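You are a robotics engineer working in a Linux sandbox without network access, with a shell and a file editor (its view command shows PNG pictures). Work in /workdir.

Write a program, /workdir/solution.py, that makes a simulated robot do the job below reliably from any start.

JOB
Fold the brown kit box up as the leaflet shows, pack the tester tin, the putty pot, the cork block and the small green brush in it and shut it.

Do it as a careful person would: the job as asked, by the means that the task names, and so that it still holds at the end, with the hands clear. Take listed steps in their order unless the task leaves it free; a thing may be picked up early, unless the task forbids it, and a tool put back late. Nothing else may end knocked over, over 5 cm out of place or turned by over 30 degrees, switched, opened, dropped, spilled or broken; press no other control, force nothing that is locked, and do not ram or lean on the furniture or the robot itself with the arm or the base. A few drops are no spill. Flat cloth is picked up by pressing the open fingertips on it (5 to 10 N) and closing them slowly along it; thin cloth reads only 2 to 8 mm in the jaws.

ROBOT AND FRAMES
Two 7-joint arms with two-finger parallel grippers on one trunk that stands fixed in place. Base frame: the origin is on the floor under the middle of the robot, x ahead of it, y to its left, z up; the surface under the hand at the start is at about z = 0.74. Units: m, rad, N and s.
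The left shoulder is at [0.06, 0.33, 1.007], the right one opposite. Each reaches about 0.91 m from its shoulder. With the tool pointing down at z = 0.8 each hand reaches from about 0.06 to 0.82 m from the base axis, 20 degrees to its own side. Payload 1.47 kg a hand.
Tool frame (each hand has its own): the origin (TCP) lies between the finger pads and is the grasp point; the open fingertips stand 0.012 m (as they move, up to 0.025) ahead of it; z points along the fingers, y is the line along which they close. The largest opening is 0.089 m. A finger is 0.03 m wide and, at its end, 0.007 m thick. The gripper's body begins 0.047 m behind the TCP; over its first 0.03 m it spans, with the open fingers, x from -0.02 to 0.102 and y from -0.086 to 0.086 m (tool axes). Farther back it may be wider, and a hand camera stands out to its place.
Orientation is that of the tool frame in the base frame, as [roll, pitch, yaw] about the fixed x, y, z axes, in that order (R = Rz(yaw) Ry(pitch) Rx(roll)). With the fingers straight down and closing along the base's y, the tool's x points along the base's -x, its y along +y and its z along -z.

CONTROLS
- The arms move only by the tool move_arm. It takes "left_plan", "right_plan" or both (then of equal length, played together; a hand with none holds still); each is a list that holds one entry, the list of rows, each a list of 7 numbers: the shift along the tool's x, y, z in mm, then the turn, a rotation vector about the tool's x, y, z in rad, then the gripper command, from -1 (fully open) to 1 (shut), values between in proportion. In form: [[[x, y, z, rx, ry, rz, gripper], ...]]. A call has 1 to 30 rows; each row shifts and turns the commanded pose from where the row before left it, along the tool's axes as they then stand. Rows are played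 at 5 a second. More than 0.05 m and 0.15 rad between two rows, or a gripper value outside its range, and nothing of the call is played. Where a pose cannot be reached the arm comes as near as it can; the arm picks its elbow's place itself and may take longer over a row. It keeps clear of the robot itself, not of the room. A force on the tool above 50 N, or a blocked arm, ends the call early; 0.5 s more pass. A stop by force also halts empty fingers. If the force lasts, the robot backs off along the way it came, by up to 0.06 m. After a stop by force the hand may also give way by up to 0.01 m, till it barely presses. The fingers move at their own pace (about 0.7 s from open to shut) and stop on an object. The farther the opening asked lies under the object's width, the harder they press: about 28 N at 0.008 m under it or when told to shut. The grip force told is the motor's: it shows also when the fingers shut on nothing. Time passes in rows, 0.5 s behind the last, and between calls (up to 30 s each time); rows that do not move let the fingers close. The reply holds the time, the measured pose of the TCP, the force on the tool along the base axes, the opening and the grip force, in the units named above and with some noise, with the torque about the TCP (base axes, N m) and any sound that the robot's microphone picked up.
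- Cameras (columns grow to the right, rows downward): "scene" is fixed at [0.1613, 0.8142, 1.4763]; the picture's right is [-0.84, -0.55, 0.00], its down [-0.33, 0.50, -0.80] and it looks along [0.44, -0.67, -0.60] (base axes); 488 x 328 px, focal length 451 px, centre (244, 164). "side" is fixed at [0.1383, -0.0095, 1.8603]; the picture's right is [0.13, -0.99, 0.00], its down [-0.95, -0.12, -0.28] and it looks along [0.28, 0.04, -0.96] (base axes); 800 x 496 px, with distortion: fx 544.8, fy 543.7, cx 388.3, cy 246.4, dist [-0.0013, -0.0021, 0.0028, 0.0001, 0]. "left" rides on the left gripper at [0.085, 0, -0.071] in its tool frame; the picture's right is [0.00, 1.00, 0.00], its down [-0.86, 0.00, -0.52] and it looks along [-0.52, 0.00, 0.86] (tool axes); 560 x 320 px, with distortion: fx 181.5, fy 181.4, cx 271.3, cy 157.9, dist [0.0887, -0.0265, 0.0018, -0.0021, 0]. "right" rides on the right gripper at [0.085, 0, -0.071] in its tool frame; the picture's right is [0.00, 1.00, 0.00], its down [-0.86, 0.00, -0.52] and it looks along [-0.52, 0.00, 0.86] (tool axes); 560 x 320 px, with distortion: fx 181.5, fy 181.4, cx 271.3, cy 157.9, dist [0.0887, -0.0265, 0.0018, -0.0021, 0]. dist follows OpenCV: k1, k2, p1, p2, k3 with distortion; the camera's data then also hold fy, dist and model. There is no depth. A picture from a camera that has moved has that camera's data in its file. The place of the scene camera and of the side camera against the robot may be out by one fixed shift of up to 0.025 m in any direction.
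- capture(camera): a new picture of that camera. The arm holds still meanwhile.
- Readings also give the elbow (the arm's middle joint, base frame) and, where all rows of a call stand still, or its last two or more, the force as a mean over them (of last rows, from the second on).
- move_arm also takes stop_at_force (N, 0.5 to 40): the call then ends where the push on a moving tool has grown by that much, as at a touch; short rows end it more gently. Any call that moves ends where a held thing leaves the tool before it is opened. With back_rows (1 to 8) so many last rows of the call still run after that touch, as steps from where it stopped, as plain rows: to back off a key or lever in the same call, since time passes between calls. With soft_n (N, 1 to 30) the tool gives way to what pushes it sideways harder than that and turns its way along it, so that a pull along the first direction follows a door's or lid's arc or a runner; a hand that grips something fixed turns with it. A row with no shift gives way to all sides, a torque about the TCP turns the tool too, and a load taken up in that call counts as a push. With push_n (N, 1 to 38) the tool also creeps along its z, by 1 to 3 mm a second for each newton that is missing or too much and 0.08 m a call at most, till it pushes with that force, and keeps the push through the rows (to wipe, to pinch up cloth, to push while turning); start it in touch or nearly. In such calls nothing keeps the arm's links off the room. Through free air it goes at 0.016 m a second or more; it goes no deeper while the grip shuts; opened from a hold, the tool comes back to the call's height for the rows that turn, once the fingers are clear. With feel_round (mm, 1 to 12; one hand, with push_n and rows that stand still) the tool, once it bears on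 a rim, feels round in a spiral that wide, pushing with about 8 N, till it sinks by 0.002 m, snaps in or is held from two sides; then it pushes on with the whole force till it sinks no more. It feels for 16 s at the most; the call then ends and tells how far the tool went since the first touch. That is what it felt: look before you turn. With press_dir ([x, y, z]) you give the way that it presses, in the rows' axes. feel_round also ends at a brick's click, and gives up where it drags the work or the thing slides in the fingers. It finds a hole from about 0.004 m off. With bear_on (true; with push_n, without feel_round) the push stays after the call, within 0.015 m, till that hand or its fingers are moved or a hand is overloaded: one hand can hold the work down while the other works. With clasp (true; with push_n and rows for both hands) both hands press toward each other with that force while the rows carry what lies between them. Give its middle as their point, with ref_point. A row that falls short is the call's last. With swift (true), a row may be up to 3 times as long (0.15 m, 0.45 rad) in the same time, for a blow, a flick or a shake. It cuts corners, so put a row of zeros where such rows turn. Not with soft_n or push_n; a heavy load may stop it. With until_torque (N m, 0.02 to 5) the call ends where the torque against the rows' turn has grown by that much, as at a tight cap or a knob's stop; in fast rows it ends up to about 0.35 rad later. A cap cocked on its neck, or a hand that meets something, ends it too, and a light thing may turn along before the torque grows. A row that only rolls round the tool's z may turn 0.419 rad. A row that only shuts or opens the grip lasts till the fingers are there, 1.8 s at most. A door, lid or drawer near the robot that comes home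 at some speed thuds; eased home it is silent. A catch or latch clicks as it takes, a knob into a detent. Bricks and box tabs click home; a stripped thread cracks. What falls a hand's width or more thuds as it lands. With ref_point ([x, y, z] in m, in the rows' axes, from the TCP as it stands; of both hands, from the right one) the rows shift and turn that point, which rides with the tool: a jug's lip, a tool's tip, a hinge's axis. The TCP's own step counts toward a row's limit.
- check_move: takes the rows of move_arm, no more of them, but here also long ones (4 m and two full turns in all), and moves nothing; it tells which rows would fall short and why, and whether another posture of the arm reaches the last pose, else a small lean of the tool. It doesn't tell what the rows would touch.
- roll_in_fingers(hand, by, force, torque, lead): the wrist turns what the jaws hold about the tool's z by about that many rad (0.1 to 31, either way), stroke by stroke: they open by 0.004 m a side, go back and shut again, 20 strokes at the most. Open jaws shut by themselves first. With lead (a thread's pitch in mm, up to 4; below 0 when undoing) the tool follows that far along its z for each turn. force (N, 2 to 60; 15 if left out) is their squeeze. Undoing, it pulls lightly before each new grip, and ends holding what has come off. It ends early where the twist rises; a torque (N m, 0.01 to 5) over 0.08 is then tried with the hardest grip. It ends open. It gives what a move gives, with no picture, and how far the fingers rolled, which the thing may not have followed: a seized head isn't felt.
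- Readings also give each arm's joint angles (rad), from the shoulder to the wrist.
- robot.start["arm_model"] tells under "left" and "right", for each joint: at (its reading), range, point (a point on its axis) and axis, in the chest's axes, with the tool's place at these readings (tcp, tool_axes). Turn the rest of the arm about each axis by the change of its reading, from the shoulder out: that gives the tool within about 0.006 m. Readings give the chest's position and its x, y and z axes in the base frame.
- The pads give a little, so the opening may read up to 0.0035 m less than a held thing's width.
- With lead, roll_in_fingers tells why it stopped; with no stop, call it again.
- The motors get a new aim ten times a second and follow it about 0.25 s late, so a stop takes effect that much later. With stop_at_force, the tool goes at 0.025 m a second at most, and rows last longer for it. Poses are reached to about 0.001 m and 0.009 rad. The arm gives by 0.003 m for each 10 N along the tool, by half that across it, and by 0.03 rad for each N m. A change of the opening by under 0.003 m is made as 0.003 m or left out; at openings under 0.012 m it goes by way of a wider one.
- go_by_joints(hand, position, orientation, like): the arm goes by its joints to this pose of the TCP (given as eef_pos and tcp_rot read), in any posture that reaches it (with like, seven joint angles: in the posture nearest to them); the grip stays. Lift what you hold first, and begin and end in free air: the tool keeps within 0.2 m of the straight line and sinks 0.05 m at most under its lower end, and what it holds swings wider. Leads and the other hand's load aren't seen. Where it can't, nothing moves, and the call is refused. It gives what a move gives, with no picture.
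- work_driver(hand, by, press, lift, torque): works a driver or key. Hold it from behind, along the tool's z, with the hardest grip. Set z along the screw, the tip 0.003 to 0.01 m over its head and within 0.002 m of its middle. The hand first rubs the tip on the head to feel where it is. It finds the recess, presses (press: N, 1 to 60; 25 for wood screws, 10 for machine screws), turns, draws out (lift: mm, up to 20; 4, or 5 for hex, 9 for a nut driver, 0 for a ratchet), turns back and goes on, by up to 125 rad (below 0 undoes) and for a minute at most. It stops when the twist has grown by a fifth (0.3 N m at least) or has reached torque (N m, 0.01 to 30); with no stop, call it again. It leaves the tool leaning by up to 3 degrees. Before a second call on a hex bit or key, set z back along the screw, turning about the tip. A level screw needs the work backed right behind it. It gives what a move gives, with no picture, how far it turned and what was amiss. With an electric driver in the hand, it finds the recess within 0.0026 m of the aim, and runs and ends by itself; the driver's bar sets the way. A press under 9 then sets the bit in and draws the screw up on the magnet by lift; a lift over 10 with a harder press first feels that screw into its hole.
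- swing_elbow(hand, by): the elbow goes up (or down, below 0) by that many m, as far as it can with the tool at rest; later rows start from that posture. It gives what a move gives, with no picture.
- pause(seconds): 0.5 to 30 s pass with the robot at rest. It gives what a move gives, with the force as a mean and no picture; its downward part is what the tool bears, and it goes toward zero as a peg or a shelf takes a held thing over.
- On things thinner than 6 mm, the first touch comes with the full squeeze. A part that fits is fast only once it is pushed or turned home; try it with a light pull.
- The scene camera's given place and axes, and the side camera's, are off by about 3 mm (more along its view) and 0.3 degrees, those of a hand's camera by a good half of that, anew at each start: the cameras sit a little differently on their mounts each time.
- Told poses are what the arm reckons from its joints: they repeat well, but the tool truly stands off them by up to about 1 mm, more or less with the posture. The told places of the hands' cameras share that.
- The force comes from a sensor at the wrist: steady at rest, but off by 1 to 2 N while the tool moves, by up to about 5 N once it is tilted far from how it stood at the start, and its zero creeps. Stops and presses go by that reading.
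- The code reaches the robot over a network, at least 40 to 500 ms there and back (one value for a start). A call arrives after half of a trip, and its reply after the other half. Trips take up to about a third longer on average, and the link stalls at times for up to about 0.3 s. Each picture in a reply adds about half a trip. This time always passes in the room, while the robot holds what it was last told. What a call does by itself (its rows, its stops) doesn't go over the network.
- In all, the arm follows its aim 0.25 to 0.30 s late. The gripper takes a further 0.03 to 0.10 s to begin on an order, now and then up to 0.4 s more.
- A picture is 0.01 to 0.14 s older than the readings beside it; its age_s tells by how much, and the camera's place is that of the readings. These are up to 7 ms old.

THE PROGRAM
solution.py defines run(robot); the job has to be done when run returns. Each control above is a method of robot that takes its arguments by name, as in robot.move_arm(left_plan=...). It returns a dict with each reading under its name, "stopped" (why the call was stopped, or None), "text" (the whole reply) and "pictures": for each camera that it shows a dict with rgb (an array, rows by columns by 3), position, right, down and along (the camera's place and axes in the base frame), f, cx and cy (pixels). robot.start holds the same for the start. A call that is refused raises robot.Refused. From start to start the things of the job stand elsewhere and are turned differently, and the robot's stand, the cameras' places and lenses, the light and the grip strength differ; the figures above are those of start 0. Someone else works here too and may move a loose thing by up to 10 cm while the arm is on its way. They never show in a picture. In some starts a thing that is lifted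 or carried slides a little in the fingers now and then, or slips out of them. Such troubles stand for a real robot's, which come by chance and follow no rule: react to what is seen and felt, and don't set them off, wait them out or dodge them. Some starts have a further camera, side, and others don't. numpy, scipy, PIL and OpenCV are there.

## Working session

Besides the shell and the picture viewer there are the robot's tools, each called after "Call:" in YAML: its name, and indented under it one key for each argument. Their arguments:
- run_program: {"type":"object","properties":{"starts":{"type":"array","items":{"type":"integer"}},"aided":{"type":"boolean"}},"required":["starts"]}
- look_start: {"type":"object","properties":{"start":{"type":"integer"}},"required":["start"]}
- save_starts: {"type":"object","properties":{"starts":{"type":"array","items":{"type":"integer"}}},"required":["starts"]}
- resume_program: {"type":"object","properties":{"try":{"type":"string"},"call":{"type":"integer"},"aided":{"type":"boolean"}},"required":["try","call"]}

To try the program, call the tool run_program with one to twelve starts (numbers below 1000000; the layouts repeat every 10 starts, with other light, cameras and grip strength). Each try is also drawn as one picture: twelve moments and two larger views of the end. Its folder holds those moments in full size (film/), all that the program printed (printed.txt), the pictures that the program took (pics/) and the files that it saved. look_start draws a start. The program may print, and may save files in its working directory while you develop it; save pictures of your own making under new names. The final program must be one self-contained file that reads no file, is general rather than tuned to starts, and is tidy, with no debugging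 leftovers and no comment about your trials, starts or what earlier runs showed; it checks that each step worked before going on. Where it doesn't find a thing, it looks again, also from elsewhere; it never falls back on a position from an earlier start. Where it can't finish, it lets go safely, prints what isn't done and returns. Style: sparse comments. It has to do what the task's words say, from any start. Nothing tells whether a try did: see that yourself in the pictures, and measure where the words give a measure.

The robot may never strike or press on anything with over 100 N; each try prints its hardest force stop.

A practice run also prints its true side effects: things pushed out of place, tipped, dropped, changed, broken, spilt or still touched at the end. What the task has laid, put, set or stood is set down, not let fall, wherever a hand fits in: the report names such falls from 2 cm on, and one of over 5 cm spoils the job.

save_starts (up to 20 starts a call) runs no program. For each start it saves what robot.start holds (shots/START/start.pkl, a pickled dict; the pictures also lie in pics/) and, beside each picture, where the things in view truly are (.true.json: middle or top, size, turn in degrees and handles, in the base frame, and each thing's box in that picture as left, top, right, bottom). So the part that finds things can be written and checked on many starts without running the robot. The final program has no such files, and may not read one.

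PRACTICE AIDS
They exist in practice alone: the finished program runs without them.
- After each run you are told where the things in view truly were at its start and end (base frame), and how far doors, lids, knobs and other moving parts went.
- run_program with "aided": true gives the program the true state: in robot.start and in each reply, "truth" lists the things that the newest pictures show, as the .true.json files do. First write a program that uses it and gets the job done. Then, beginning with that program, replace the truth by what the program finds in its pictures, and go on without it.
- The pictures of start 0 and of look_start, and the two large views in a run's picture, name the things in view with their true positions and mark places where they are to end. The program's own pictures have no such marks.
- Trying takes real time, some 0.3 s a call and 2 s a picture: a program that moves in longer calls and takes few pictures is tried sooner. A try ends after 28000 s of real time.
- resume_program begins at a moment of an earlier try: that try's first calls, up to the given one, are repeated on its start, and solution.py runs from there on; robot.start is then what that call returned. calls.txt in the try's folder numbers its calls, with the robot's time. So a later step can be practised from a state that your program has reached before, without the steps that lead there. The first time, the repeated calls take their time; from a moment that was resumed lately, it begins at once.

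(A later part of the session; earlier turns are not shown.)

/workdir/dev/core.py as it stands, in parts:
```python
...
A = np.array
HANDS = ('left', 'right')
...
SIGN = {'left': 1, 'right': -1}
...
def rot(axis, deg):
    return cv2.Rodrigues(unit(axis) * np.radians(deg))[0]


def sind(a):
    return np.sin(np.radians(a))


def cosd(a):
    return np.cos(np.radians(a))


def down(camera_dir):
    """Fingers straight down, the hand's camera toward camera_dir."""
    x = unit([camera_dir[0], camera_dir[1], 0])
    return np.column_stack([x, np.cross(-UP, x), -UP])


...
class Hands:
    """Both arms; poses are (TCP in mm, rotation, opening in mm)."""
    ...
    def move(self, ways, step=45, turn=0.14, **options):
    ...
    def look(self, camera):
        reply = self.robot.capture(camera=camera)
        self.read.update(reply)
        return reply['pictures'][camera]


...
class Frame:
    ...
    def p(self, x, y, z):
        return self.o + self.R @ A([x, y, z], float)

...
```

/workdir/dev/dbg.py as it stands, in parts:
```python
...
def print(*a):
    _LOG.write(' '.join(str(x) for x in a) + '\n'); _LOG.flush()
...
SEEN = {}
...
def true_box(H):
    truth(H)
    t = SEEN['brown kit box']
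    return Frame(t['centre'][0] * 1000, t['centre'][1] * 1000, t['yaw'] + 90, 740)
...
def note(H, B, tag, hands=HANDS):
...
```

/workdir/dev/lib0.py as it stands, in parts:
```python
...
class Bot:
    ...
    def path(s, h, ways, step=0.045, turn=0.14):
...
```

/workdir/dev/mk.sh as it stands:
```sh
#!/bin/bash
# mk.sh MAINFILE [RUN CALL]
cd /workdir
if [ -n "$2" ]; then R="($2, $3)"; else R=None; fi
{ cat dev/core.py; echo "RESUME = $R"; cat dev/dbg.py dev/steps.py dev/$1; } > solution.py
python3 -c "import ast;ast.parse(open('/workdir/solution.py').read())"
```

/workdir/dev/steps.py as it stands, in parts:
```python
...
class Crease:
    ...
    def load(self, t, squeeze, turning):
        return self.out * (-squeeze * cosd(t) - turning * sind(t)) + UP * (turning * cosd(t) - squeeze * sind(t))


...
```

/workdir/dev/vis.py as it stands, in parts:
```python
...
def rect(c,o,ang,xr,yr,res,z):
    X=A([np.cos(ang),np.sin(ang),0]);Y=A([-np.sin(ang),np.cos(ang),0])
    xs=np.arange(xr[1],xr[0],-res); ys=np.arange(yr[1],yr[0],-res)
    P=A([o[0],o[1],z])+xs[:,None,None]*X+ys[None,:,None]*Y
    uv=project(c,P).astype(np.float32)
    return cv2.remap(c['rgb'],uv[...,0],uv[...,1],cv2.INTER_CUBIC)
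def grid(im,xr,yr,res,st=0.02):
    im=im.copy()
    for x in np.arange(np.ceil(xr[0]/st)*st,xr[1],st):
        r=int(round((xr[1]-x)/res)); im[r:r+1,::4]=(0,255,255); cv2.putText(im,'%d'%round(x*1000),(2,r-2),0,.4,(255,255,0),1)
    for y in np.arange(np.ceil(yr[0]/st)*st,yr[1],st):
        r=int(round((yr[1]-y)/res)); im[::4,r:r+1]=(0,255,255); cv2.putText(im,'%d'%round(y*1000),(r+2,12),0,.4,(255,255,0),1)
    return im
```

View /workdir/tmp/m.png

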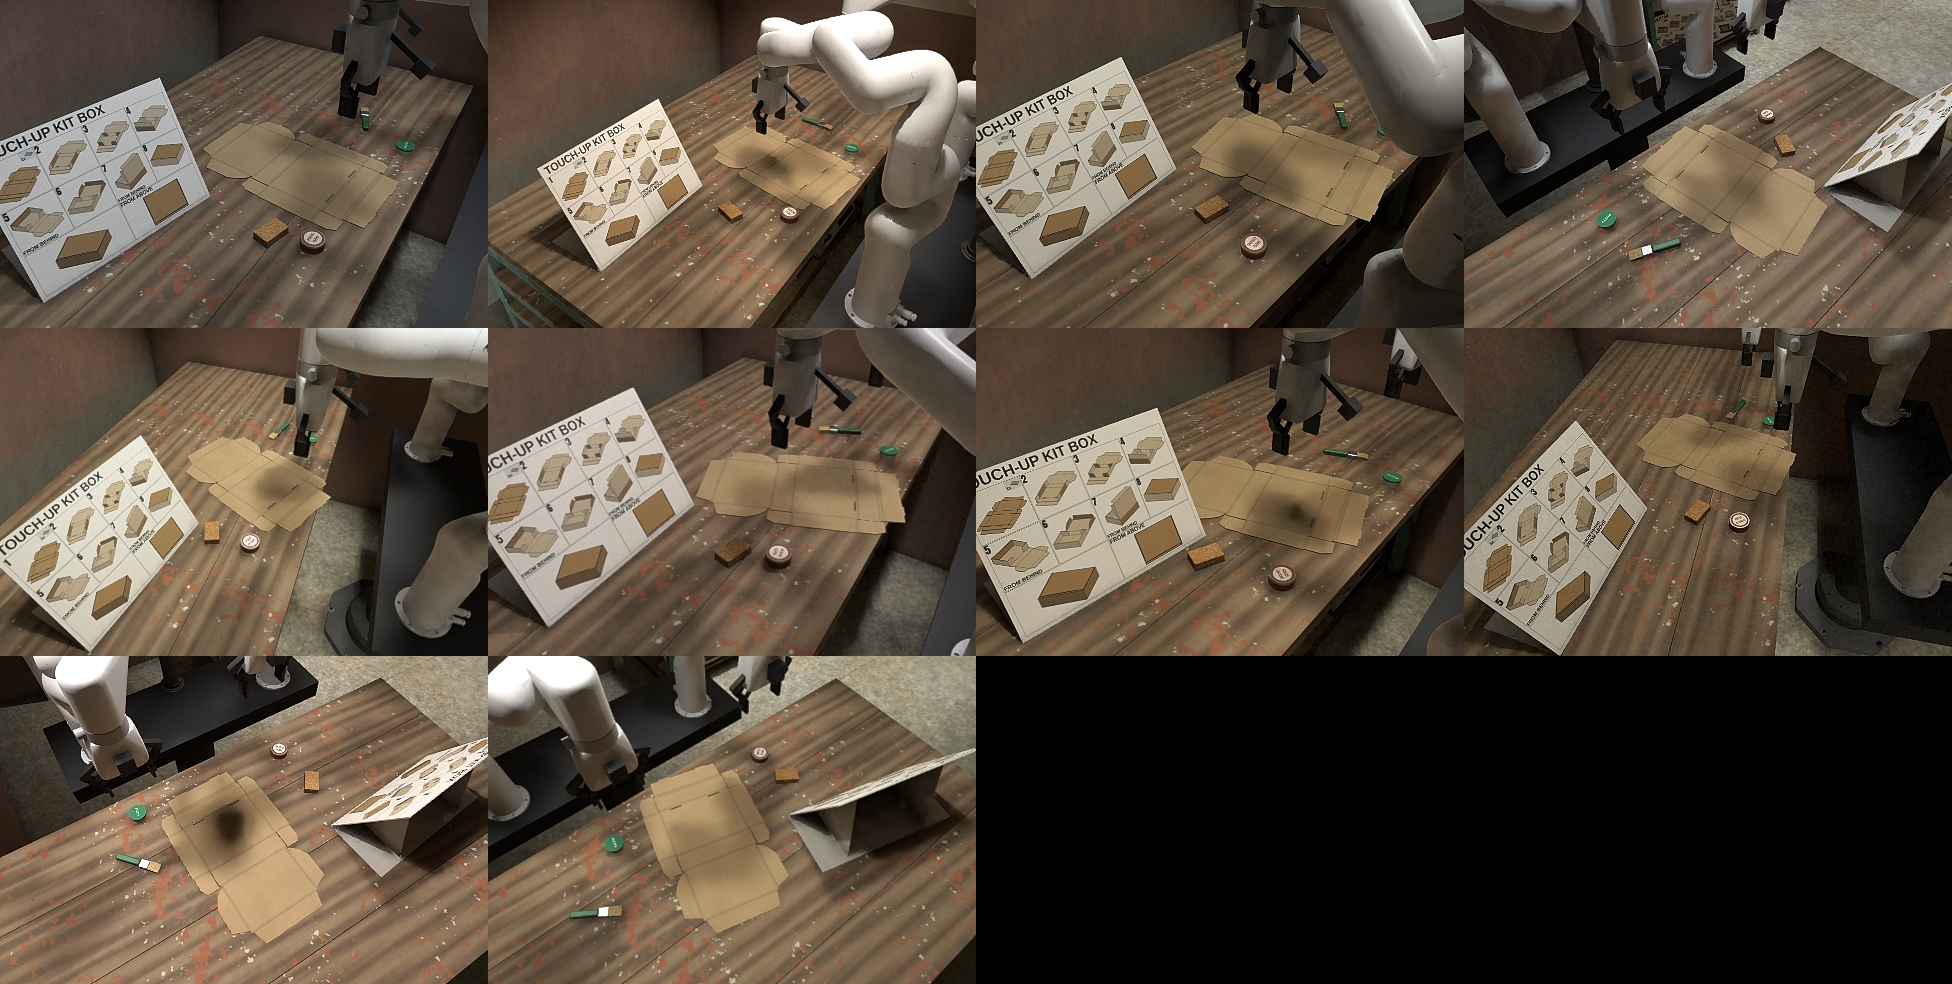

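```bash
cd /workdir && python3 - <<'E'
import json,glob,numpy as np,pickle
np.set_printoptions(precision=0,suppress=True)
for n in range(10):
    T={}
    for m in (n,n+10):
        for f in glob.glob(f'shots/{m}/pics/*.true.json'):
            d=json.load(open(f))
            for t in (d if isinstance(d,list) else d['things']): T[t['name']]=t
    b=T['brown kit box']; a=np.radians(b['yaw']+90); o=np.array(b['centre'][:2])*1000
    R=np.array([[np.cos(a),np.sin(a)],[-np.sin(a),np.cos(a)]])
    s=pickle.load(open(f'shots/{n}/start.pkl','rb'))
    print(n,o,b['yaw']+90,*[f"{k.split()[-1]}{R@(np.array(T[k]['centre'][:2])*1000-o)}y{T[k]['yaw']-b['yaw']-90:.0f}" for k in ('tester tin','cork block','putty pot','small green brush')], np.array(s['left_eef_pos'])*1000,np.array(s['right_eef_pos'])*1000,np.array(s['chest position'])*1000)
print(T['small green brush'],T['cork block'],T['tester tin'],T['putty pot'],sep='\n'); print(list(T))
print({k:v for k,v in s['arm_model']['right'].items()})
E
cat dev/kin.py
```

```text
0 [499. -45.] -4.0 tin[-112.  214.]y94 block[-25. 242.]y80 pot[-139. -239.]y100 brush[  18. -326.]y-63 [ 374.  115. 1073.] [ 475. -257. 1000.] [  -0.   -0. 1007.]
1 [465. -46.] -8.0 tin[-122.  199.]y-10 block[ 12. 306.]y-10 pot[ -73. -213.]y-170 brush[ 120. -284.]y187 [ 435.  158. 1000.] [ 472. -245.  986.] [   0.    0. 1007.]
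2 [434. -53.] 12.0 tin[  1. 304.]y84 block[134. 259.]y-110 pot[-117. -241.]y-98 brush[  20. -265.]y-60 [ 438.  150. 1046.] [ 385. -257. 1070.] [   0.    0. 1007.]
3 [458.  37.] 13.0 tin[ 13. 281.]y74 block[118. 204.]y-40 pot[-123. -287.]y-87 brush[  26. -274.]y-126 [ 463.  266. 1014.] [ 441. -140. 1006.] [   0.    0. 1007.]
4 [537.  38.] -24.0 tin[-128.  216.]y-86 block[-23. 262.]y-42 pot[  42. -293.]y52 brush[ 170. -267.]y98 [ 406.  220. 1083.] [ 444. -128.  993.] [  -0.    0. 1007.]
5 [484.  -2.] 22.0 tin[ 89. 270.]y-99 block[183. 273.]y-125 pot[-168. -195.]y39 brush[ -40. -315.]y3 [466. 189. 992.] [ 412. -210. 1068.] [  -0.    0. 1007.]
6 [548. -68.] 19.0 tin[-55. 263.]y130 block[111. 263.]y-131 pot[-225. -186.]y-26 brush[ -88. -278.]y-176 [ 453.   95. 1026.] [ 401. -232. 1038.] [  -0.    0. 1007.]
7 [544.  -8.] -15.0 tin[-129.  246.]y-128 block[-11. 261.]y83 pot[ -46. -209.]y137 brush[  89. -239.]y87 [576. 274. 991.] [ 420. -195. 1063.] [  -0.    0. 1007.]
8 [ 519. -129.] 1.0 tin[-154.  281.]y-140 block[ -3. 294.]y-38 pot[-181. -193.]y-13 brush[ -47. -257.]y40 [ 389.   46. 1083.] [ 434. -311. 1021.] [   0.   -0. 1007.]
9 [457.  85.] -15.0 tin[-149.  246.]y-37 block[-43. 286.]y71 pot[ -16. -249.]y2 brush[ 149. -339.]y72 [ 486.  285. 1014.] [ 450. -106. 1023.] [   0.    0. 1007.]
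{'name': 'small green brush', 'centre': [0.513, -0.281, 0.748], 'size': [0.126, 0.025, 0.016], 'yaw': 57.0, 'tilt': 0, 'foot_top_z': [0.74, 0.756], 'box': [-42, 117, 32, 156]}
{'name': 'cork block', 'centre': [0.489, 0.372, 0.75], 'size': [0.069, 0.043, 0.02], 'yaw': 56.0, 'tilt': 0, 'foot_top_z': [0.74, 0.76], 'box': [288, 109, 327, 144]}
{'name': 'tester tin', 'centre': [0.377, 0.361, 0.751], 'size': [0.054, 0.054, 0.023], 'yaw': -52.0, 'tilt': 0, 'foot_top_z': [0.74, 0.763], 'box': [293, 51, 325, 87]}
{'name': 'putty pot', 'centre': [0.377, -0.151, 0.751], 'size': [0.049, 0.049, 0.022], 'yaw': -13.0, 'tilt': 0, 'foot_top_z': [0.74, 0.762], 'box': [-14, 49, 31, 82]}
['brown kit box', 'tester tin', 'brown kit box inside', 'putty pot', 'cork block', 'small green brush', 'brown kit box left side', 'brown kit box right side', 'brown kit box right back ear', 'brown kit box left front ear', 'brown kit box left back ear', 'brown kit box right front ear', 'brown kit box right lid wing', 'brown kit box back wall', 'brown kit box front wall', 'brown kit box wall top']
{'at': [0.50789, -0.09547, 0.01117, 1.98514, 0.00105, 1.25175, -2.62236], 'range': [[-3.05433, 3.05433], [-2.02458, 2.05949], [-3.05433, 3.05433], [-0.05236, 3.15905], [-3.05433, 3.05433], [-1.65806, 3.10669], [-3.05433, 3.05433]], 'point': [[0.06, -0.33, 0.0], [0.06, -0.33, 0.0], [0.0356, -0.3436, 0.2917], [0.081, -0.3177, 0.2967], [0.3845, -0.1443, 0.2629], [0.3845, -0.1443, 0.2629], [0.4505, -0.1066, 0.1659]], 'axis': [[0.0, 0.0, 1.0], [-0.4864, 0.8737, 0.0], [-0.0833, -0.0464, 0.9954], [-0.4961, 0.8683, -0.0011], [0.8247, 0.4708, -0.3135], [-0.4958, 0.8684, -0.0001], [0.0002, 0.0, -1.0]], 'slides': [False, False, False, False, False, False, False], 'tcp': [0.4505, -0.1066, 0.0161], 'tool_axes': [[-1.0, 0.0005,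 -0.0002], [0.0005, 1.0, 0.0], [0.0002, 0.0, -1.0]]}
class Arm:
    def __init__(s, model, chest):
        s.q0 = A(model['at']); s.lim = A(model['range'])
        s.pt = A(model['point']) + chest; s.ax = A(model['axis'])
        s.ax /= np.linalg.norm(s.ax, axis=1)[:, None]
        s.tcp = A(model['tcp']) + chest
        s.R0 = Rot.from_matrix(A(model['tool_axes']).T).as_matrix()
    def fk(s, q):
        R, t = np.eye(3), np.zeros(3)
        pts, axes = [], []
        for p, a, d in zip(s.pt, s.ax, A(q) - s.q0):
            pts.append(R @ p + t); axes.append(R @ a)
            Q = cv2.Rodrigues(a * d)[0]
            t = R @ (p - Q @ p) + t; R = R @ Q
        p = R @ s.tcp + t
        pts, axes = A(pts), A(axes)
        J = np.vstack([np.cross(axes, p - pts).T, axes.T])
        return p, R @ s.R0, J, pts
```

```bash
cd /workdir && cat > tmp/r.py <<'E'
import sys; sys.path.insert(0,'dev')
from vis import *
import glob,os
ims=[]
for n in range(10):
    for m in (n,n+10):
        if os.path.exists(f'shots/{m}/pics/000_side.png'): c=load(f'shots/{m}/pics/000_side'); break
    else: c=load(f'shots/{n}/pics/000_scene')
    c2=load(f'shots/{n}/pics/000_scene')
    im=rect(c2,(0,0),0,(0.2,1.0),(-0.5,0.7),0.0025,0.74)
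    im=(255*(im/255.)**0.7).astype(np.uint8)
    im=grid(im,(0.2,1.0),(-0.5,0.7),0.0025,0.1); cv2.putText(im,str(n),(440,300),0,1,(255,0,0),2)
    ims.append(im[:320,:480])
ims+= [ims[0]*0]*2
cv2.imwrite('tmp/m.png',np.vstack([np.hstack(ims[i:i+4]) for i in (0,4,8)])[...,::-1])
E
python3 tmp/r.py
```

```text
(no output)
```

View /workdir/tmp/m.png

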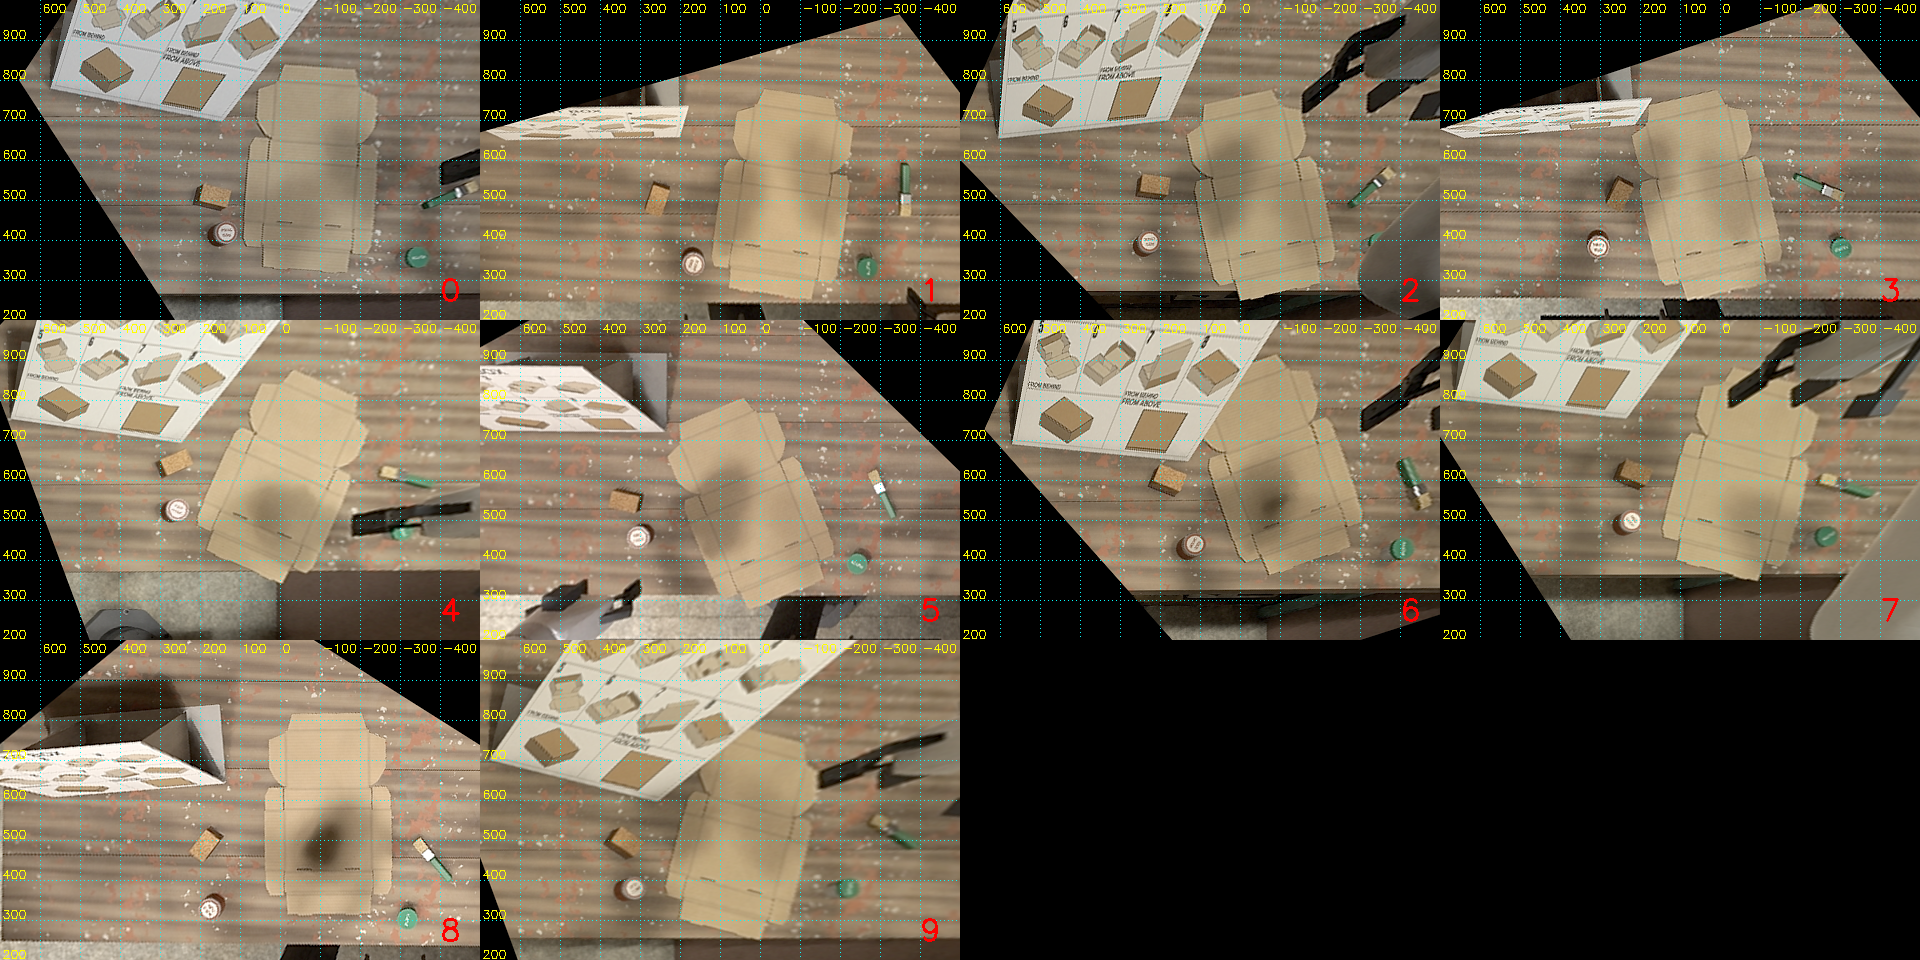

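```bash
cd /workdir && cat > dev/x4.py <<'E'
def main(robot):
    H = Hands(robot); B = true_box(H)
    T = dict(SEEN)
    def facing(h, p, turn=0):
        az = np.degrees(np.arctan2(330 - SIGN[h] * p[1], p[0] - 60))
        turn = max(turn, 25 - az)
        return down([-cosd(turn), -SIGN[h] * sind(turn)])
    ps = {h: A([380, SIGN[h] * 190, 1000.]) for h in HANDS}
    H.move({h: [(ps[h], facing(h, ps[h]), 0)] for h in HANDS}, swift=True)
    H.look('left'); H.look('right'); note(H, B, 'survey')
    T.update(SEEN)
    B = true_box(H)
    ps = {'right': B.p(0, -171, 110), 'left': B.p(0, 60, 100)}
    H.move({'right': [(ps['right'], facing('right', ps['right'], -B.yaw), 0)],
            'left': [(ps['left'], rot(B.d(-1, 0), 25) @ facing('left', ps['left'], B.yaw), 0)]}, swift=True)
    H.look('left'); H.look('right'); note(H, B, 'hover')
    print(H.read['left_joint angles'], H.read['right_joint angles'])
    T.update(SEEN)
    ps = {'right': A(T['small green brush']['centre']) * 1000 + A([-20, 0, 100]), 'left': A(T['cork block']['centre']) * 1000 + A([-30, 0, 100])}
    H.move({h: [(ps[h], facing(h, ps[h]), 70)] for h in HANDS}, swift=True)
    H.look('left'); H.look('right'); note(H, B, 'items')
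    print(H.read['left_joint angles'], H.read['right_joint angles'])
E
dev/mk.sh x4.py
```

```text
(no output)
```

Call:
run_program:
  starts: [20,21,22,23,24,25,26,27,28,29]
  aided: true

```text
start 20: the program ran to its end; ended at 7 s after 9 calls; force stops 0; side effects: none; picture: runs/042_start20/film.png
truly, at the start (base frame, m): brown kit box middle [0.499, -0.045, 0.741], turned -94.0 degrees; tester tin middle [0.402, 0.176, 0.751], turned 90.0 degrees; brown kit box inside top [0.5, -0.045, 0.743], turned -94.0 degrees; putty pot middle [0.344, -0.274, 0.751], turned 96.0 degrees; cork block middle [0.491, 0.198, 0.75], turned 76.0 degrees; small green brush middle [0.494, -0.371, 0.748], turned -67.0 degrees; brown kit box right front ear middle [0.387, -0.168, 0.741], turned to -0.0 degrees (shut 90.0, open 0.0); brown kit box right side middle [0.489, -0.176, 0.741], turned to 0.0 degrees (shut 90.0, open 0.0); brown kit box left front ear middle [0.406, 0.093, 0.741], turned to -0.0 degrees (shut 90.0, open 0.0); brown kit box front wall middle [0.398, -0.038, 0.741], turned to -0.0 degrees (shut 90.0, open 0.0); brown kit box wall top middle [0.37, -0.036, 0.741], turned to -0.0 degrees (shut 90.0, open 0.0); brown kit box inner wall middle [0.343, -0.034, 0.741], turned to -0.0 degrees (shut 90.0, open 0.0); brown kit box left side middle [0.508, 0.086, 0.741], turned to 0.0 degrees (shut 90.0, open 0.0); brown kit box right back ear middle [0.589, -0.183, 0.741], turned to 0.0 degrees (shut 90.0, open 0.0); brown kit box back wall middle [0.6, -0.053, 0.741], turned to -0.0 degrees (shut 90.0, open 0.0); brown kit box left back ear middle [0.609, 0.078, 0.741], turned to 0.0 degrees (shut 90.0, open 0.0)
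truly, at the end (base frame, m): brown kit box middle [0.499, -0.045, 0.741], turned -94.0 degrees; tester tin middle [0.402, 0.176, 0.751], turned 90.0 degrees; brown kit box inside top [0.5, -0.045, 0.743], turned -94.0 degrees; putty pot middle [0.344, -0.274, 0.751], turned 96.0 degrees; cork block middle [0.491, 0.198, 0.75], turned 76.0 degrees; small green brush middle [0.494, -0.371, 0.748], turned -67.0 degrees; brown kit box left front ear middle [0.406, 0.093, 0.741], turned to -0.0 degrees (shut 90.0, open 0.0); brown kit box left side middle [0.508, 0.086, 0.741], turned to 0.0 degrees (shut 90.0, open 0.0); brown kit box left back ear middle [0.609, 0.078, 0.741], turned to 0.0 degrees (shut 90.0, open 0.0); brown kit box right side middle [0.489, -0.176, 0.741], turned to 0.0 degrees (shut 90.0, open 0.0); brown kit box right back ear middle [0.589, -0.183, 0.741], turned to 0.0 degrees (shut 90.0, open 0.0); brown kit box right front ear middle [0.387, -0.168, 0.741], turned to -0.0 degrees (shut 90.0, open 0.0); brown kit box front wall middle [0.398, -0.038, 0.741], turned to -0.0 degrees (shut 90.0, open 0.0); brown kit box wall top middle [0.37, -0.036, 0.741], turned to -0.0 degrees (shut 90.0, open 0.0); brown kit box inner wall middle [0.343, -0.034, 0.741], turned to -0.0 degrees (shut 90.0, open 0.0); brown kit box left lid wing middle [0.707, 0.06, 0.741], turned to 0.0 degrees (shut 90.0, open 0.0)
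truly, parts that move: brown kit box right front ear turns from 90 (shut) to 0 (open) degrees: -0 at the start, -0 to -0 on the way, -0 at the end; brown kit box right side turns from 90 (shut) to 0 (open) degrees: 0 at the start, 0 to 0 on the way, 0 at the end; brown kit box left front ear turns from 90 (shut) to 0 (open) degrees: -0 at the start, -0 to -0 on the way, -0 at the end; brown kit box front wall turns from 90 (shut) to 0 (open) degrees: -0 at the start, -0 to -0 on the way, -0 at the end; brown kit box wall top turns from 90 (shut) to 0 (open) degrees: -0 at the start, -0 to -0 on the way, -0 at the end; brown kit box inner wall turns from 90 (shut) to 0 (open) degrees: -0 at the start, -0 to -0 on the way, -0 at the end; brown kit box left side turns from 90 (shut) to 0 (open) degrees: 0 at the start, 0 to 0 on the way, 0 at the end; brown kit box right back ear turns from 90 (shut) to 0 (open) degrees: 0 at the start, 0 to 0 on the way, 0 at the end

start 21: the program ran to its end; ended at 7 s after 9 calls; force stops 0; side effects: none; picture: runs/042_start21/film.png
truly, at the start (base frame, m): brown kit box middle [0.465, -0.046, 0.741], turned -98.0 degrees; tester tin middle [0.372, 0.168, 0.751], turned -18.0 degrees; brown kit box inside top [0.467, -0.046, 0.743], turned -98.0 degrees; putty pot middle [0.363, -0.247, 0.751], turned -178.0 degrees; cork block middle [0.519, 0.255, 0.75], turned -18.0 degrees; small green brush middle [0.544, -0.344, 0.748], turned 179.0 degrees; brown kit box right side middle [0.446, -0.176, 0.741], turned to 0.0 degrees (shut 90.0, open 0.0); brown kit box left front ear middle [0.382, 0.098, 0.741], turned to -0.0 degrees (shut 90.0, open 0.0); brown kit box right back ear middle [0.546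, -0.19, 0.741], turned to 0.0 degrees (shut 90.0, open 0.0); brown kit box left side middle [0.483, 0.084, 0.741], turned to 0.0 degrees (shut 90.0, open 0.0); brown kit box right front ear middle [0.345, -0.161, 0.741], turned to -0.0 degrees (shut 90.0, open 0.0); brown kit box left back ear middle [0.583, 0.07, 0.741], turned to 0.0 degrees (shut 90.0, open 0.0); brown kit box right lid wing middle [0.646, -0.193, 0.741], turned to 0.0 degrees (shut 90.0, open 0.0); brown kit box front wall middle [0.365, -0.032, 0.741], turned to -0.0 degrees (shut 90.0, open 0.0); brown kit box wall top middle [0.337, -0.028, 0.741], turned to -0.0 degrees (shut 90.0, open 0.0); brown kit box inner wall middle [0.31, -0.024, 0.741], turned to -0.0 degrees (shut 90.0, open 0.0)
truly, at the end (base frame, m): brown kit box middle [0.465, -0.046, 0.741], turned -98.0 degrees; tester tin middle [0.372, 0.168, 0.751], turned -18.0 degrees; brown kit box inside top [0.467, -0.046, 0.743], turned -98.0 degrees; putty pot middle [0.363, -0.247, 0.751], turned -178.0 degrees; cork block middle [0.519, 0.255, 0.75], turned -18.0 degrees; small green brush middle [0.544, -0.344, 0.748], turned 179.0 degrees; brown kit box right back ear middle [0.546, -0.19, 0.741], turned to 0.0 degrees (shut 90.0, open 0.0); brown kit box left side middle [0.483, 0.084, 0.741], turned to 0.0 degrees (shut 90.0, open 0.0); brown kit box right side middle [0.446, -0.176, 0.741], turned to 0.0 degrees (shut 90.0, open 0.0); brown kit box left front ear middle [0.382, 0.098, 0.741], turned to -0.0 degrees (shut 90.0, open 0.0); brown kit box right lid wing middle [0.646, -0.193, 0.741], turned to 0.0 degrees (shut 90.0, open 0.0); brown kit box left back ear middle [0.583, 0.07, 0.741], turned to 0.0 degrees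 (shut 90.0, open 0.0); brown kit box right front ear middle [0.345, -0.161, 0.741], turned to -0.0 degrees (shut 90.0, open 0.0); brown kit box left lid wing middle [0.68, 0.046, 0.741], turned to 0.0 degrees (shut 90.0, open 0.0); box leaflet middle [0.758, 0.413, 0.873], turned -89.0 degrees; brown kit box back wall middle [0.565, -0.06, 0.741], turned to -0.0 degrees (shut 90.0, open 0.0)
truly, parts that move: brown kit box right side turns from 90 (shut) to 0 (open) degrees: 0 at the start, 0 to 0 on the way, 0 at the end; brown kit box left front ear turns from 90 (shut) to 0 (open) degrees: -0 at the start, -0 to -0 on the way, -0 at the end; brown kit box right back ear turns from 90 (shut) to 0 (open) degrees: 0 at the start, 0 to 0 on the way, 0 at the end; brown kit box left side turns from 90 (shut) to 0 (open) degrees: 0 at the start, 0 to 0 on the way, 0 at the end; brown kit box right front ear turns from 90 (shut) to 0 (open) degrees: -0 at the start, -0 to -0 on the way, -0 at the end; brown kit box left back ear turns from 90 (shut) to 0 (open) degrees: 0 at the start, 0 to 0 on the way, 0 at the end; brown kit box right lid wing turns from 90 (shut) to 0 (open) degrees: 0 at the start, 0 to 0 on the way, 0 at the end; brown kit box front wall turns from 90 (shut) to 0 (open) degrees: -0 at the start, -0 to -0 on the way, -0 at the end

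start 22: the program ran to its end; ended at 7 s after 9 calls; force stops 0; side effects: none; picture: runs/042_start22/film.png
truly, at the start (base frame, m): brown kit box middle [0.434, -0.053, 0.741], turned -78.0 degrees; tester tin middle [0.372, 0.245, 0.751], turned 96.0 degrees; brown kit box inside top [0.436, -0.053, 0.743], turned -78.0 degrees; putty pot middle [0.37, -0.313, 0.751], turned -86.0 degrees; cork block middle [0.511, 0.228, 0.75], turned -98.0 degrees; small green brush middle [0.509, -0.308, 0.748], turned -48.0 degrees; brown kit box left side middle [0.406, 0.075, 0.741], turned to 0.0 degrees (shut 90.0, open 0.0); brown kit box left back ear middle [0.504, 0.096, 0.741], turned to 0.0 degrees (shut 90.0, open 0.0); brown kit box right front ear middle [0.362, -0.203, 0.741], turned to -0.0 degrees (shut 90.0, open 0.0); brown kit box right side middle [0.462, -0.181, 0.741], turned to 0.0 degrees (shut 90.0, open 0.0); brown kit box left front ear middle [0.306, 0.053, 0.741], turned to -0.0 degrees (shut 90.0, open 0.0); brown kit box left lid wing middle [0.604, 0.107, 0.741], turned to 0.0 degrees (shut 90.0, open 0.0); brown kit box front wall middle [0.335, -0.075, 0.741], turned to -0.0 degrees (shut 90.0, open 0.0); brown kit box wall top middle [0.308, -0.081, 0.741], turned to -0.0 degrees (shut 90.0, open 0.0); brown kit box right back ear middle [0.56, -0.16, 0.741], turned to 0.0 degrees (shut 90.0, open 0.0); brown kit box back wall middle [0.533, -0.032, 0.741], turned to -0.0 degrees (shut 90.0, open 0.0)
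truly, at the end (base frame, m): brown kit box middle [0.434, -0.053, 0.741], turned -78.0 degrees; tester tin middle [0.372, 0.245, 0.751], turned 96.0 degrees; brown kit box inside top [0.436, -0.053, 0.743], turned -78.0 degrees; putty pot middle [0.37, -0.313, 0.751], turned -86.0 degrees; cork block middle [0.511, 0.228, 0.75], turned -98.0 degrees; small green brush middle [0.509, -0.308, 0.748], turned -48.0 degrees; brown kit box right side middle [0.462, -0.181, 0.741], turned to 0.0 degrees (shut 90.0, open 0.0); brown kit box left back ear middle [0.504, 0.096, 0.741], turned to 0.0 degrees (shut 90.0, open 0.0); brown kit box right back ear middle [0.56, -0.16, 0.741], turned to 0.0 degrees (shut 90.0, open 0.0); brown kit box right front ear middle [0.362, -0.203, 0.741], turned to -0.0 degrees (shut 90.0, open 0.0); brown kit box left side middle [0.406, 0.075, 0.741], turned to 0.0 degrees (shut 90.0, open 0.0); brown kit box left lid wing middle [0.604, 0.107, 0.741], turned to 0.0 degrees (shut 90.0, open 0.0); brown kit box right lid wing middle [0.655, -0.128, 0.741], turned to 0.0 degrees (shut 90.0, open 0.0); brown kit box left front ear middle [0.306, 0.053, 0.741], turned to -0.0 degrees (shut 90.0, open 0.0); brown kit box back wall middle [0.533, -0.032, 0.741], turned to -0.0 degrees (shut 90.0, open 0.0); brown kit box front wall middle [0.335, -0.075, 0.741], turned to -0.0 degrees (shut 90.0, open 0.0)
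truly, parts that move: brown kit box left side turns from 90 (shut) to 0 (open) degrees: 0 at the start, 0 to 0 on the way, 0 at the end; brown kit box left back ear turns from 90 (shut) to 0 (open) degrees: 0 at the start, 0 to 0 on the way, 0 at the end; brown kit box right front ear turns from 90 (shut) to 0 (open) degrees: -0 at the start, -0 to -0 on the way, -0 at the end; brown kit box right side turns from 90 (shut) to 0 (open) degrees: 0 at the start, 0 to 0 on the way, 0 at the end; brown kit box left front ear turns from 90 (shut) to 0 (open) degrees: -0 at the start, -0 to -0 on the way, -0 at the end; brown kit box left lid wing turns from 90 (shut) to 0 (open) degrees: 0 at the start, 0 to 0 on the way, 0 at the end; brown kit box front wall turns from 90 (shut) to 0 (open) degrees: -0 at the start, -0 to -0 on the way, -0 at the end; brown kit box wall top turns from 90 (shut) to 0 (open) degrees: -0 at the start, -0 to -0 on the way, -0 at the end

start 23: the program ran to its end; ended at 7 s after 9 calls; force stops 0; side effects: none; picture: runs/042_start23/film.png
truly, at the start (base frame, m): brown kit box middle [0.458, 0.037, 0.741], turned -77.0 degrees; tester tin middle [0.407, 0.314, 0.751], turned 87.0 degrees; brown kit box inside top [0.46, 0.037, 0.743], turned -77.0 degrees; putty pot middle [0.403, -0.27, 0.751], turned -74.0 degrees; cork block middle [0.527, 0.262, 0.75], turned -27.0 degrees; small green brush middle [0.545, -0.224, 0.748], turned -113.0 degrees; brown kit box right side middle [0.487, -0.091, 0.741], turned to 0.0 degrees (shut 90.0, open 0.0); brown kit box right front ear middle [0.387, -0.113, 0.741], turned to -0.0 degrees (shut 90.0, open 0.0); brown kit box right back ear middle [0.585, -0.069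, 0.741], turned to 0.0 degrees (shut 90.0, open 0.0); brown kit box front wall middle [0.36, 0.015, 0.741], turned to -0.0 degrees (shut 90.0, open 0.0); brown kit box wall top middle [0.332, 0.009, 0.741], turned to -0.0 degrees (shut 90.0, open 0.0); brown kit box inner wall middle [0.306, 0.003, 0.741], turned to -0.0 degrees (shut 90.0, open 0.0); brown kit box back wall middle [0.557, 0.059, 0.741], turned to -0.0 degrees (shut 90.0, open 0.0); brown kit box left side middle [0.43, 0.165, 0.741], turned to 0.0 degrees (shut 90.0, open 0.0); brown kit box left back ear middle [0.528, 0.187, 0.741], turned to 0.0 degrees (shut 90.0, open 0.0); brown kit box right lid wing middle [0.68, -0.037, 0.741], turned to 0.0 degrees (shut 90.0, open 0.0)
truly, at the end (base frame, m): brown kit box middle [0.458, 0.037, 0.741], turned -77.0 degrees; tester tin middle [0.407, 0.314, 0.751], turned 87.0 degrees; brown kit box inside top [0.46, 0.037, 0.743], turned -77.0 degrees; putty pot middle [0.403, -0.27, 0.751], turned -74.0 degrees; cork block middle [0.527, 0.262, 0.75], turned -27.0 degrees; small green brush middle [0.545, -0.224, 0.748], turned -113.0 degrees; brown kit box left back ear middle [0.528, 0.187, 0.741], turned to 0.0 degrees (shut 90.0, open 0.0); brown kit box left side middle [0.43, 0.165, 0.741], turned to 0.0 degrees (shut 90.0, open 0.0); brown kit box right side middle [0.487, -0.091, 0.741], turned to 0.0 degrees (shut 90.0, open 0.0); brown kit box left lid wing middle [0.627, 0.199, 0.741], turned to 0.0 degrees (shut 90.0, open 0.0); brown kit box right back ear middle [0.585, -0.069, 0.741], turned to 0.0 degrees (shut 90.0, open 0.0); brown kit box right front ear middle [0.387, -0.113, 0.741], turned to -0.0 degrees (shut 90.0, open 0.0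); brown kit box left front ear middle [0.33, 0.142, 0.741], turned to -0.0 degrees (shut 90.0, open 0.0); brown kit box back wall middle [0.557, 0.059, 0.741], turned to -0.0 degrees (shut 90.0, open 0.0); brown kit box lid middle [0.651, 0.08, 0.741], turned to 0.0 degrees (shut 90.0, open 0.0); brown kit box right lid wing middle [0.68, -0.037, 0.741], turned to 0.0 degrees (shut 90.0, open 0.0)
truly, parts that move: brown kit box right side turns from 90 (shut) to 0 (open) degrees: 0 at the start, 0 to 0 on the way, 0 at the end; brown kit box right front ear turns from 90 (shut) to 0 (open) degrees: -0 at the start, -0 to -0 on the way, -0 at the end; brown kit box right back ear turns from 90 (shut) to 0 (open) degrees: 0 at the start, 0 to 0 on the way, 0 at the end; brown kit box front wall turns from 90 (shut) to 0 (open) degrees: -0 at the start, -0 to -0 on the way, -0 at the end; brown kit box wall top turns from 90 (shut) to 0 (open) degrees: -0 at the start, -0 to -0 on the way, -0 at the end; brown kit box inner wall turns from 90 (shut) to 0 (open) degrees: -0 at the start, -0 to -0 on the way, -0 at the end; brown kit box back wall turns from 90 (shut) to 0 (open) degrees: -0 at the start, -0 to -0 on the way, -0 at the end; brown kit box left side turns from 90 (shut) to 0 (open) degrees: 0 at the start, 0 to 0 on the way, 0 at the end

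start 24: the program ran to its end; ended at 7 s after 9 calls; force stops 0; side effects: none; picture: runs/042_start24/film.png
truly, at the start (base frame, m): brown kit box middle [0.537, 0.038, 0.741], turned -114.0 degrees; tester tin middle [0.508, 0.287, 0.751], turned -110.0 degrees; brown kit box inside top [0.538, 0.037, 0.743], turned -114.0 degrees; putty pot middle [0.456, -0.247, 0.751], turned 28.0 degrees; cork block middle [0.623, 0.287, 0.75], turned -66.0 degrees; small green brush middle [0.584, -0.275, 0.748], turned 74.0 degrees; brown kit box right side middle [0.483, -0.082, 0.741], turned to 0.0 degrees (shut 90.0, open 0.0); brown kit box right front ear middle [0.39, -0.04, 0.741], turned to -0.0 degrees (shut 90.0, open 0.0); brown kit box left front ear middle [0.497, 0.199, 0.741], turned to -0.0 degrees (shut 90.0, open 0.0); brown kit box right back ear middle [0.575, -0.123, 0.741], turned to 0.0 degrees (shut 90.0, open 0.0); brown kit box inner wall middle [0.394, 0.102, 0.741], turned to -0.0 degrees (shut 90.0, open 0.0); brown kit box wall top middle [0.419, 0.091, 0.741], turned to -0.0 degrees (shut 90.0, open 0.0); brown kit box front wall middle [0.444, 0.079, 0.741], turned to -0.0 degrees (shut 90.0, open 0.0); brown kit box left side middle [0.59, 0.158, 0.741], turned to 0.0 degrees (shut 90.0, open 0.0); brown kit box right lid wing middle [0.67, -0.154, 0.741], turned to 0.0 degrees (shut 90.0, open 0.0); brown kit box back wall middle [0.629, -0.003, 0.741], turned to -0.0 degrees (shut 90.0, open 0.0)
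truly, at the end (base frame, m): brown kit box middle [0.537, 0.038, 0.741], turned -114.0 degrees; tester tin middle [0.508, 0.287, 0.751], turned -110.0 degrees; brown kit box inside top [0.538, 0.037, 0.743], turned -114.0 degrees; putty pot middle [0.456, -0.247, 0.751], turned 28.0 degrees; cork block middle [0.623, 0.287, 0.75], turned -66.0 degrees; small green brush middle [0.584, -0.275, 0.748], turned 74.0 degrees; brown kit box left side middle [0.59, 0.158, 0.741], turned to 0.0 degrees (shut 90.0, open 0.0); brown kit box left front ear middle [0.497, 0.199, 0.741], turned to -0.0 degrees (shut 90.0, open 0.0); brown kit box right back ear middle [0.575, -0.123, 0.741], turned to 0.0 degrees (shut 90.0, open 0.0); brown kit box right lid wing middle [0.67, -0.154, 0.741], turned to 0.0 degrees (shut 90.0, open 0.0); brown kit box left back ear middle [0.682, 0.116, 0.741], turned to 0.0 degrees (shut 90.0, open 0.0); brown kit box right side middle [0.483, -0.082, 0.741], turned to 0.0 degrees (shut 90.0, open 0.0); box leaflet middle [0.802, 0.459, 0.873], turned -98.0 degrees; brown kit box front wall middle [0.444, 0.079, 0.741], turned to -0.0 degrees (shut 90.0, open 0.0); brown kit box wall top middle [0.419, 0.091, 0.741], turned to -0.0 degrees (shut 90.0, open 0.0); brown kit box inner wall middle [0.394, 0.102, 0.741], turned to -0.0 degrees (shut 90.0, open 0.0)
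truly, parts that move: brown kit box right side turns from 90 (shut) to 0 (open) degrees: 0 at the start, 0 to 0 on the way, 0 at the end; brown kit box right front ear turns from 90 (shut) to 0 (open) degrees: -0 at the start, -0 to -0 on the way, -0 at the end; brown kit box left front ear turns from 90 (shut) to 0 (open) degrees: -0 at the start, -0 to -0 on the way, -0 at the end; brown kit box right back ear turns from 90 (shut) to 0 (open) degrees: 0 at the start, 0 to 0 on the way, 0 at the end; brown kit box inner wall turns from 90 (shut) to 0 (open) degrees: -0 at the start, -0 to -0 on the way, -0 at the end; brown kit box wall top turns from 90 (shut) to 0 (open) degrees: -0 at the start, -0 to -0 on the way, -0 at the end; brown kit box front wall turns from 90 (shut) to 0 (open) degrees: -0 at the start, -0 to -0 on the way, -0 at the end; brown kit box left side turns from 90 (shut) to 0 (open) degrees: 0 at the start, 0 to 0 on the way, 0 at the end

start 25: the program ran to its end; ended at 6 s after 9 calls; force stops 0; side effects: none; picture: runs/042_start25/film.png
truly, at the start (base frame, m): brown kit box middle [0.484, -0.002, 0.741], turned -68.0 degrees; tester tin middle [0.465, 0.282, 0.751], turned -77.0 degrees; brown kit box inside top [0.485, -0.002, 0.743], turned -68.0 degrees; putty pot middle [0.401, -0.246, 0.751], turned 61.0 degrees; cork block middle [0.551, 0.32, 0.75], turned -103.0 degrees; small green brush middle [0.565, -0.309, 0.748], turned 25.0 degrees; brown kit box right front ear middle [0.438, -0.163, 0.741], turned to -0.0 degrees (shut 90.0, open 0.0); brown kit box right side middle [0.533, -0.124, 0.741], turned to 0.0 degrees (shut 90.0, open 0.0); brown kit box right back ear middle [0.626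, -0.086, 0.741], turned to 0.0 degrees (shut 90.0, open 0.0); brown kit box front wall middle [0.39, -0.041, 0.741], turned to -0.0 degrees (shut 90.0, open 0.0); brown kit box left back ear middle [0.527, 0.157, 0.741], turned to 0.0 degrees (shut 90.0, open 0.0); brown kit box wall top middle [0.364, -0.051, 0.741], turned to -0.0 degrees (shut 90.0, open 0.0); brown kit box left side middle [0.434, 0.119, 0.741], turned to 0.0 degrees (shut 90.0, open 0.0); brown kit box inner wall middle [0.339, -0.062, 0.741], turned to -0.0 degrees (shut 90.0, open 0.0); brown kit box back wall middle [0.577, 0.036, 0.741], turned to -0.0 degrees (shut 90.0, open 0.0); brown kit box left lid wing middle [0.623, 0.185, 0.741], turned to 0.0 degrees (shut 90.0, open 0.0)
truly, at the end (base frame, m): brown kit box middle [0.484, -0.002, 0.741], turned -68.0 degrees; tester tin middle [0.465, 0.282, 0.751], turned -77.0 degrees; brown kit box inside top [0.485, -0.002, 0.743], turned -68.0 degrees; putty pot middle [0.401, -0.246, 0.751], turned 61.0 degrees; cork block middle [0.551, 0.32, 0.75], turned -103.0 degrees; small green brush middle [0.565, -0.309, 0.748], turned 25.0 degrees; brown kit box left back ear middle [0.527, 0.157, 0.741], turned to 0.0 degrees (shut 90.0, open 0.0); brown kit box left lid wing middle [0.623, 0.185, 0.741], turned to 0.0 degrees (shut 90.0, open 0.0); brown kit box right front ear middle [0.438, -0.163, 0.741], turned to -0.0 degrees (shut 90.0, open 0.0); brown kit box right side middle [0.533, -0.124, 0.741], turned to 0.0 degrees (shut 90.0, open 0.0); brown kit box left side middle [0.434, 0.119, 0.741], turned to 0.0 degrees (shut 90.0, open 0.0); brown kit box right back ear middle [0.626, -0.086, 0.741], turned to 0.0 degrees (shut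 90.0, open 0.0); brown kit box lid middle [0.666, 0.072, 0.741], turned to 0.0 degrees (shut 90.0, open 0.0); brown kit box back wall middle [0.577, 0.036, 0.741], turned to -0.0 degrees (shut 90.0, open 0.0); box leaflet middle [0.816, 0.436, 0.873], turned -90.0 degrees; brown kit box left front ear middle [0.339, 0.08, 0.741], turned to -0.0 degrees (shut 90.0, open 0.0)
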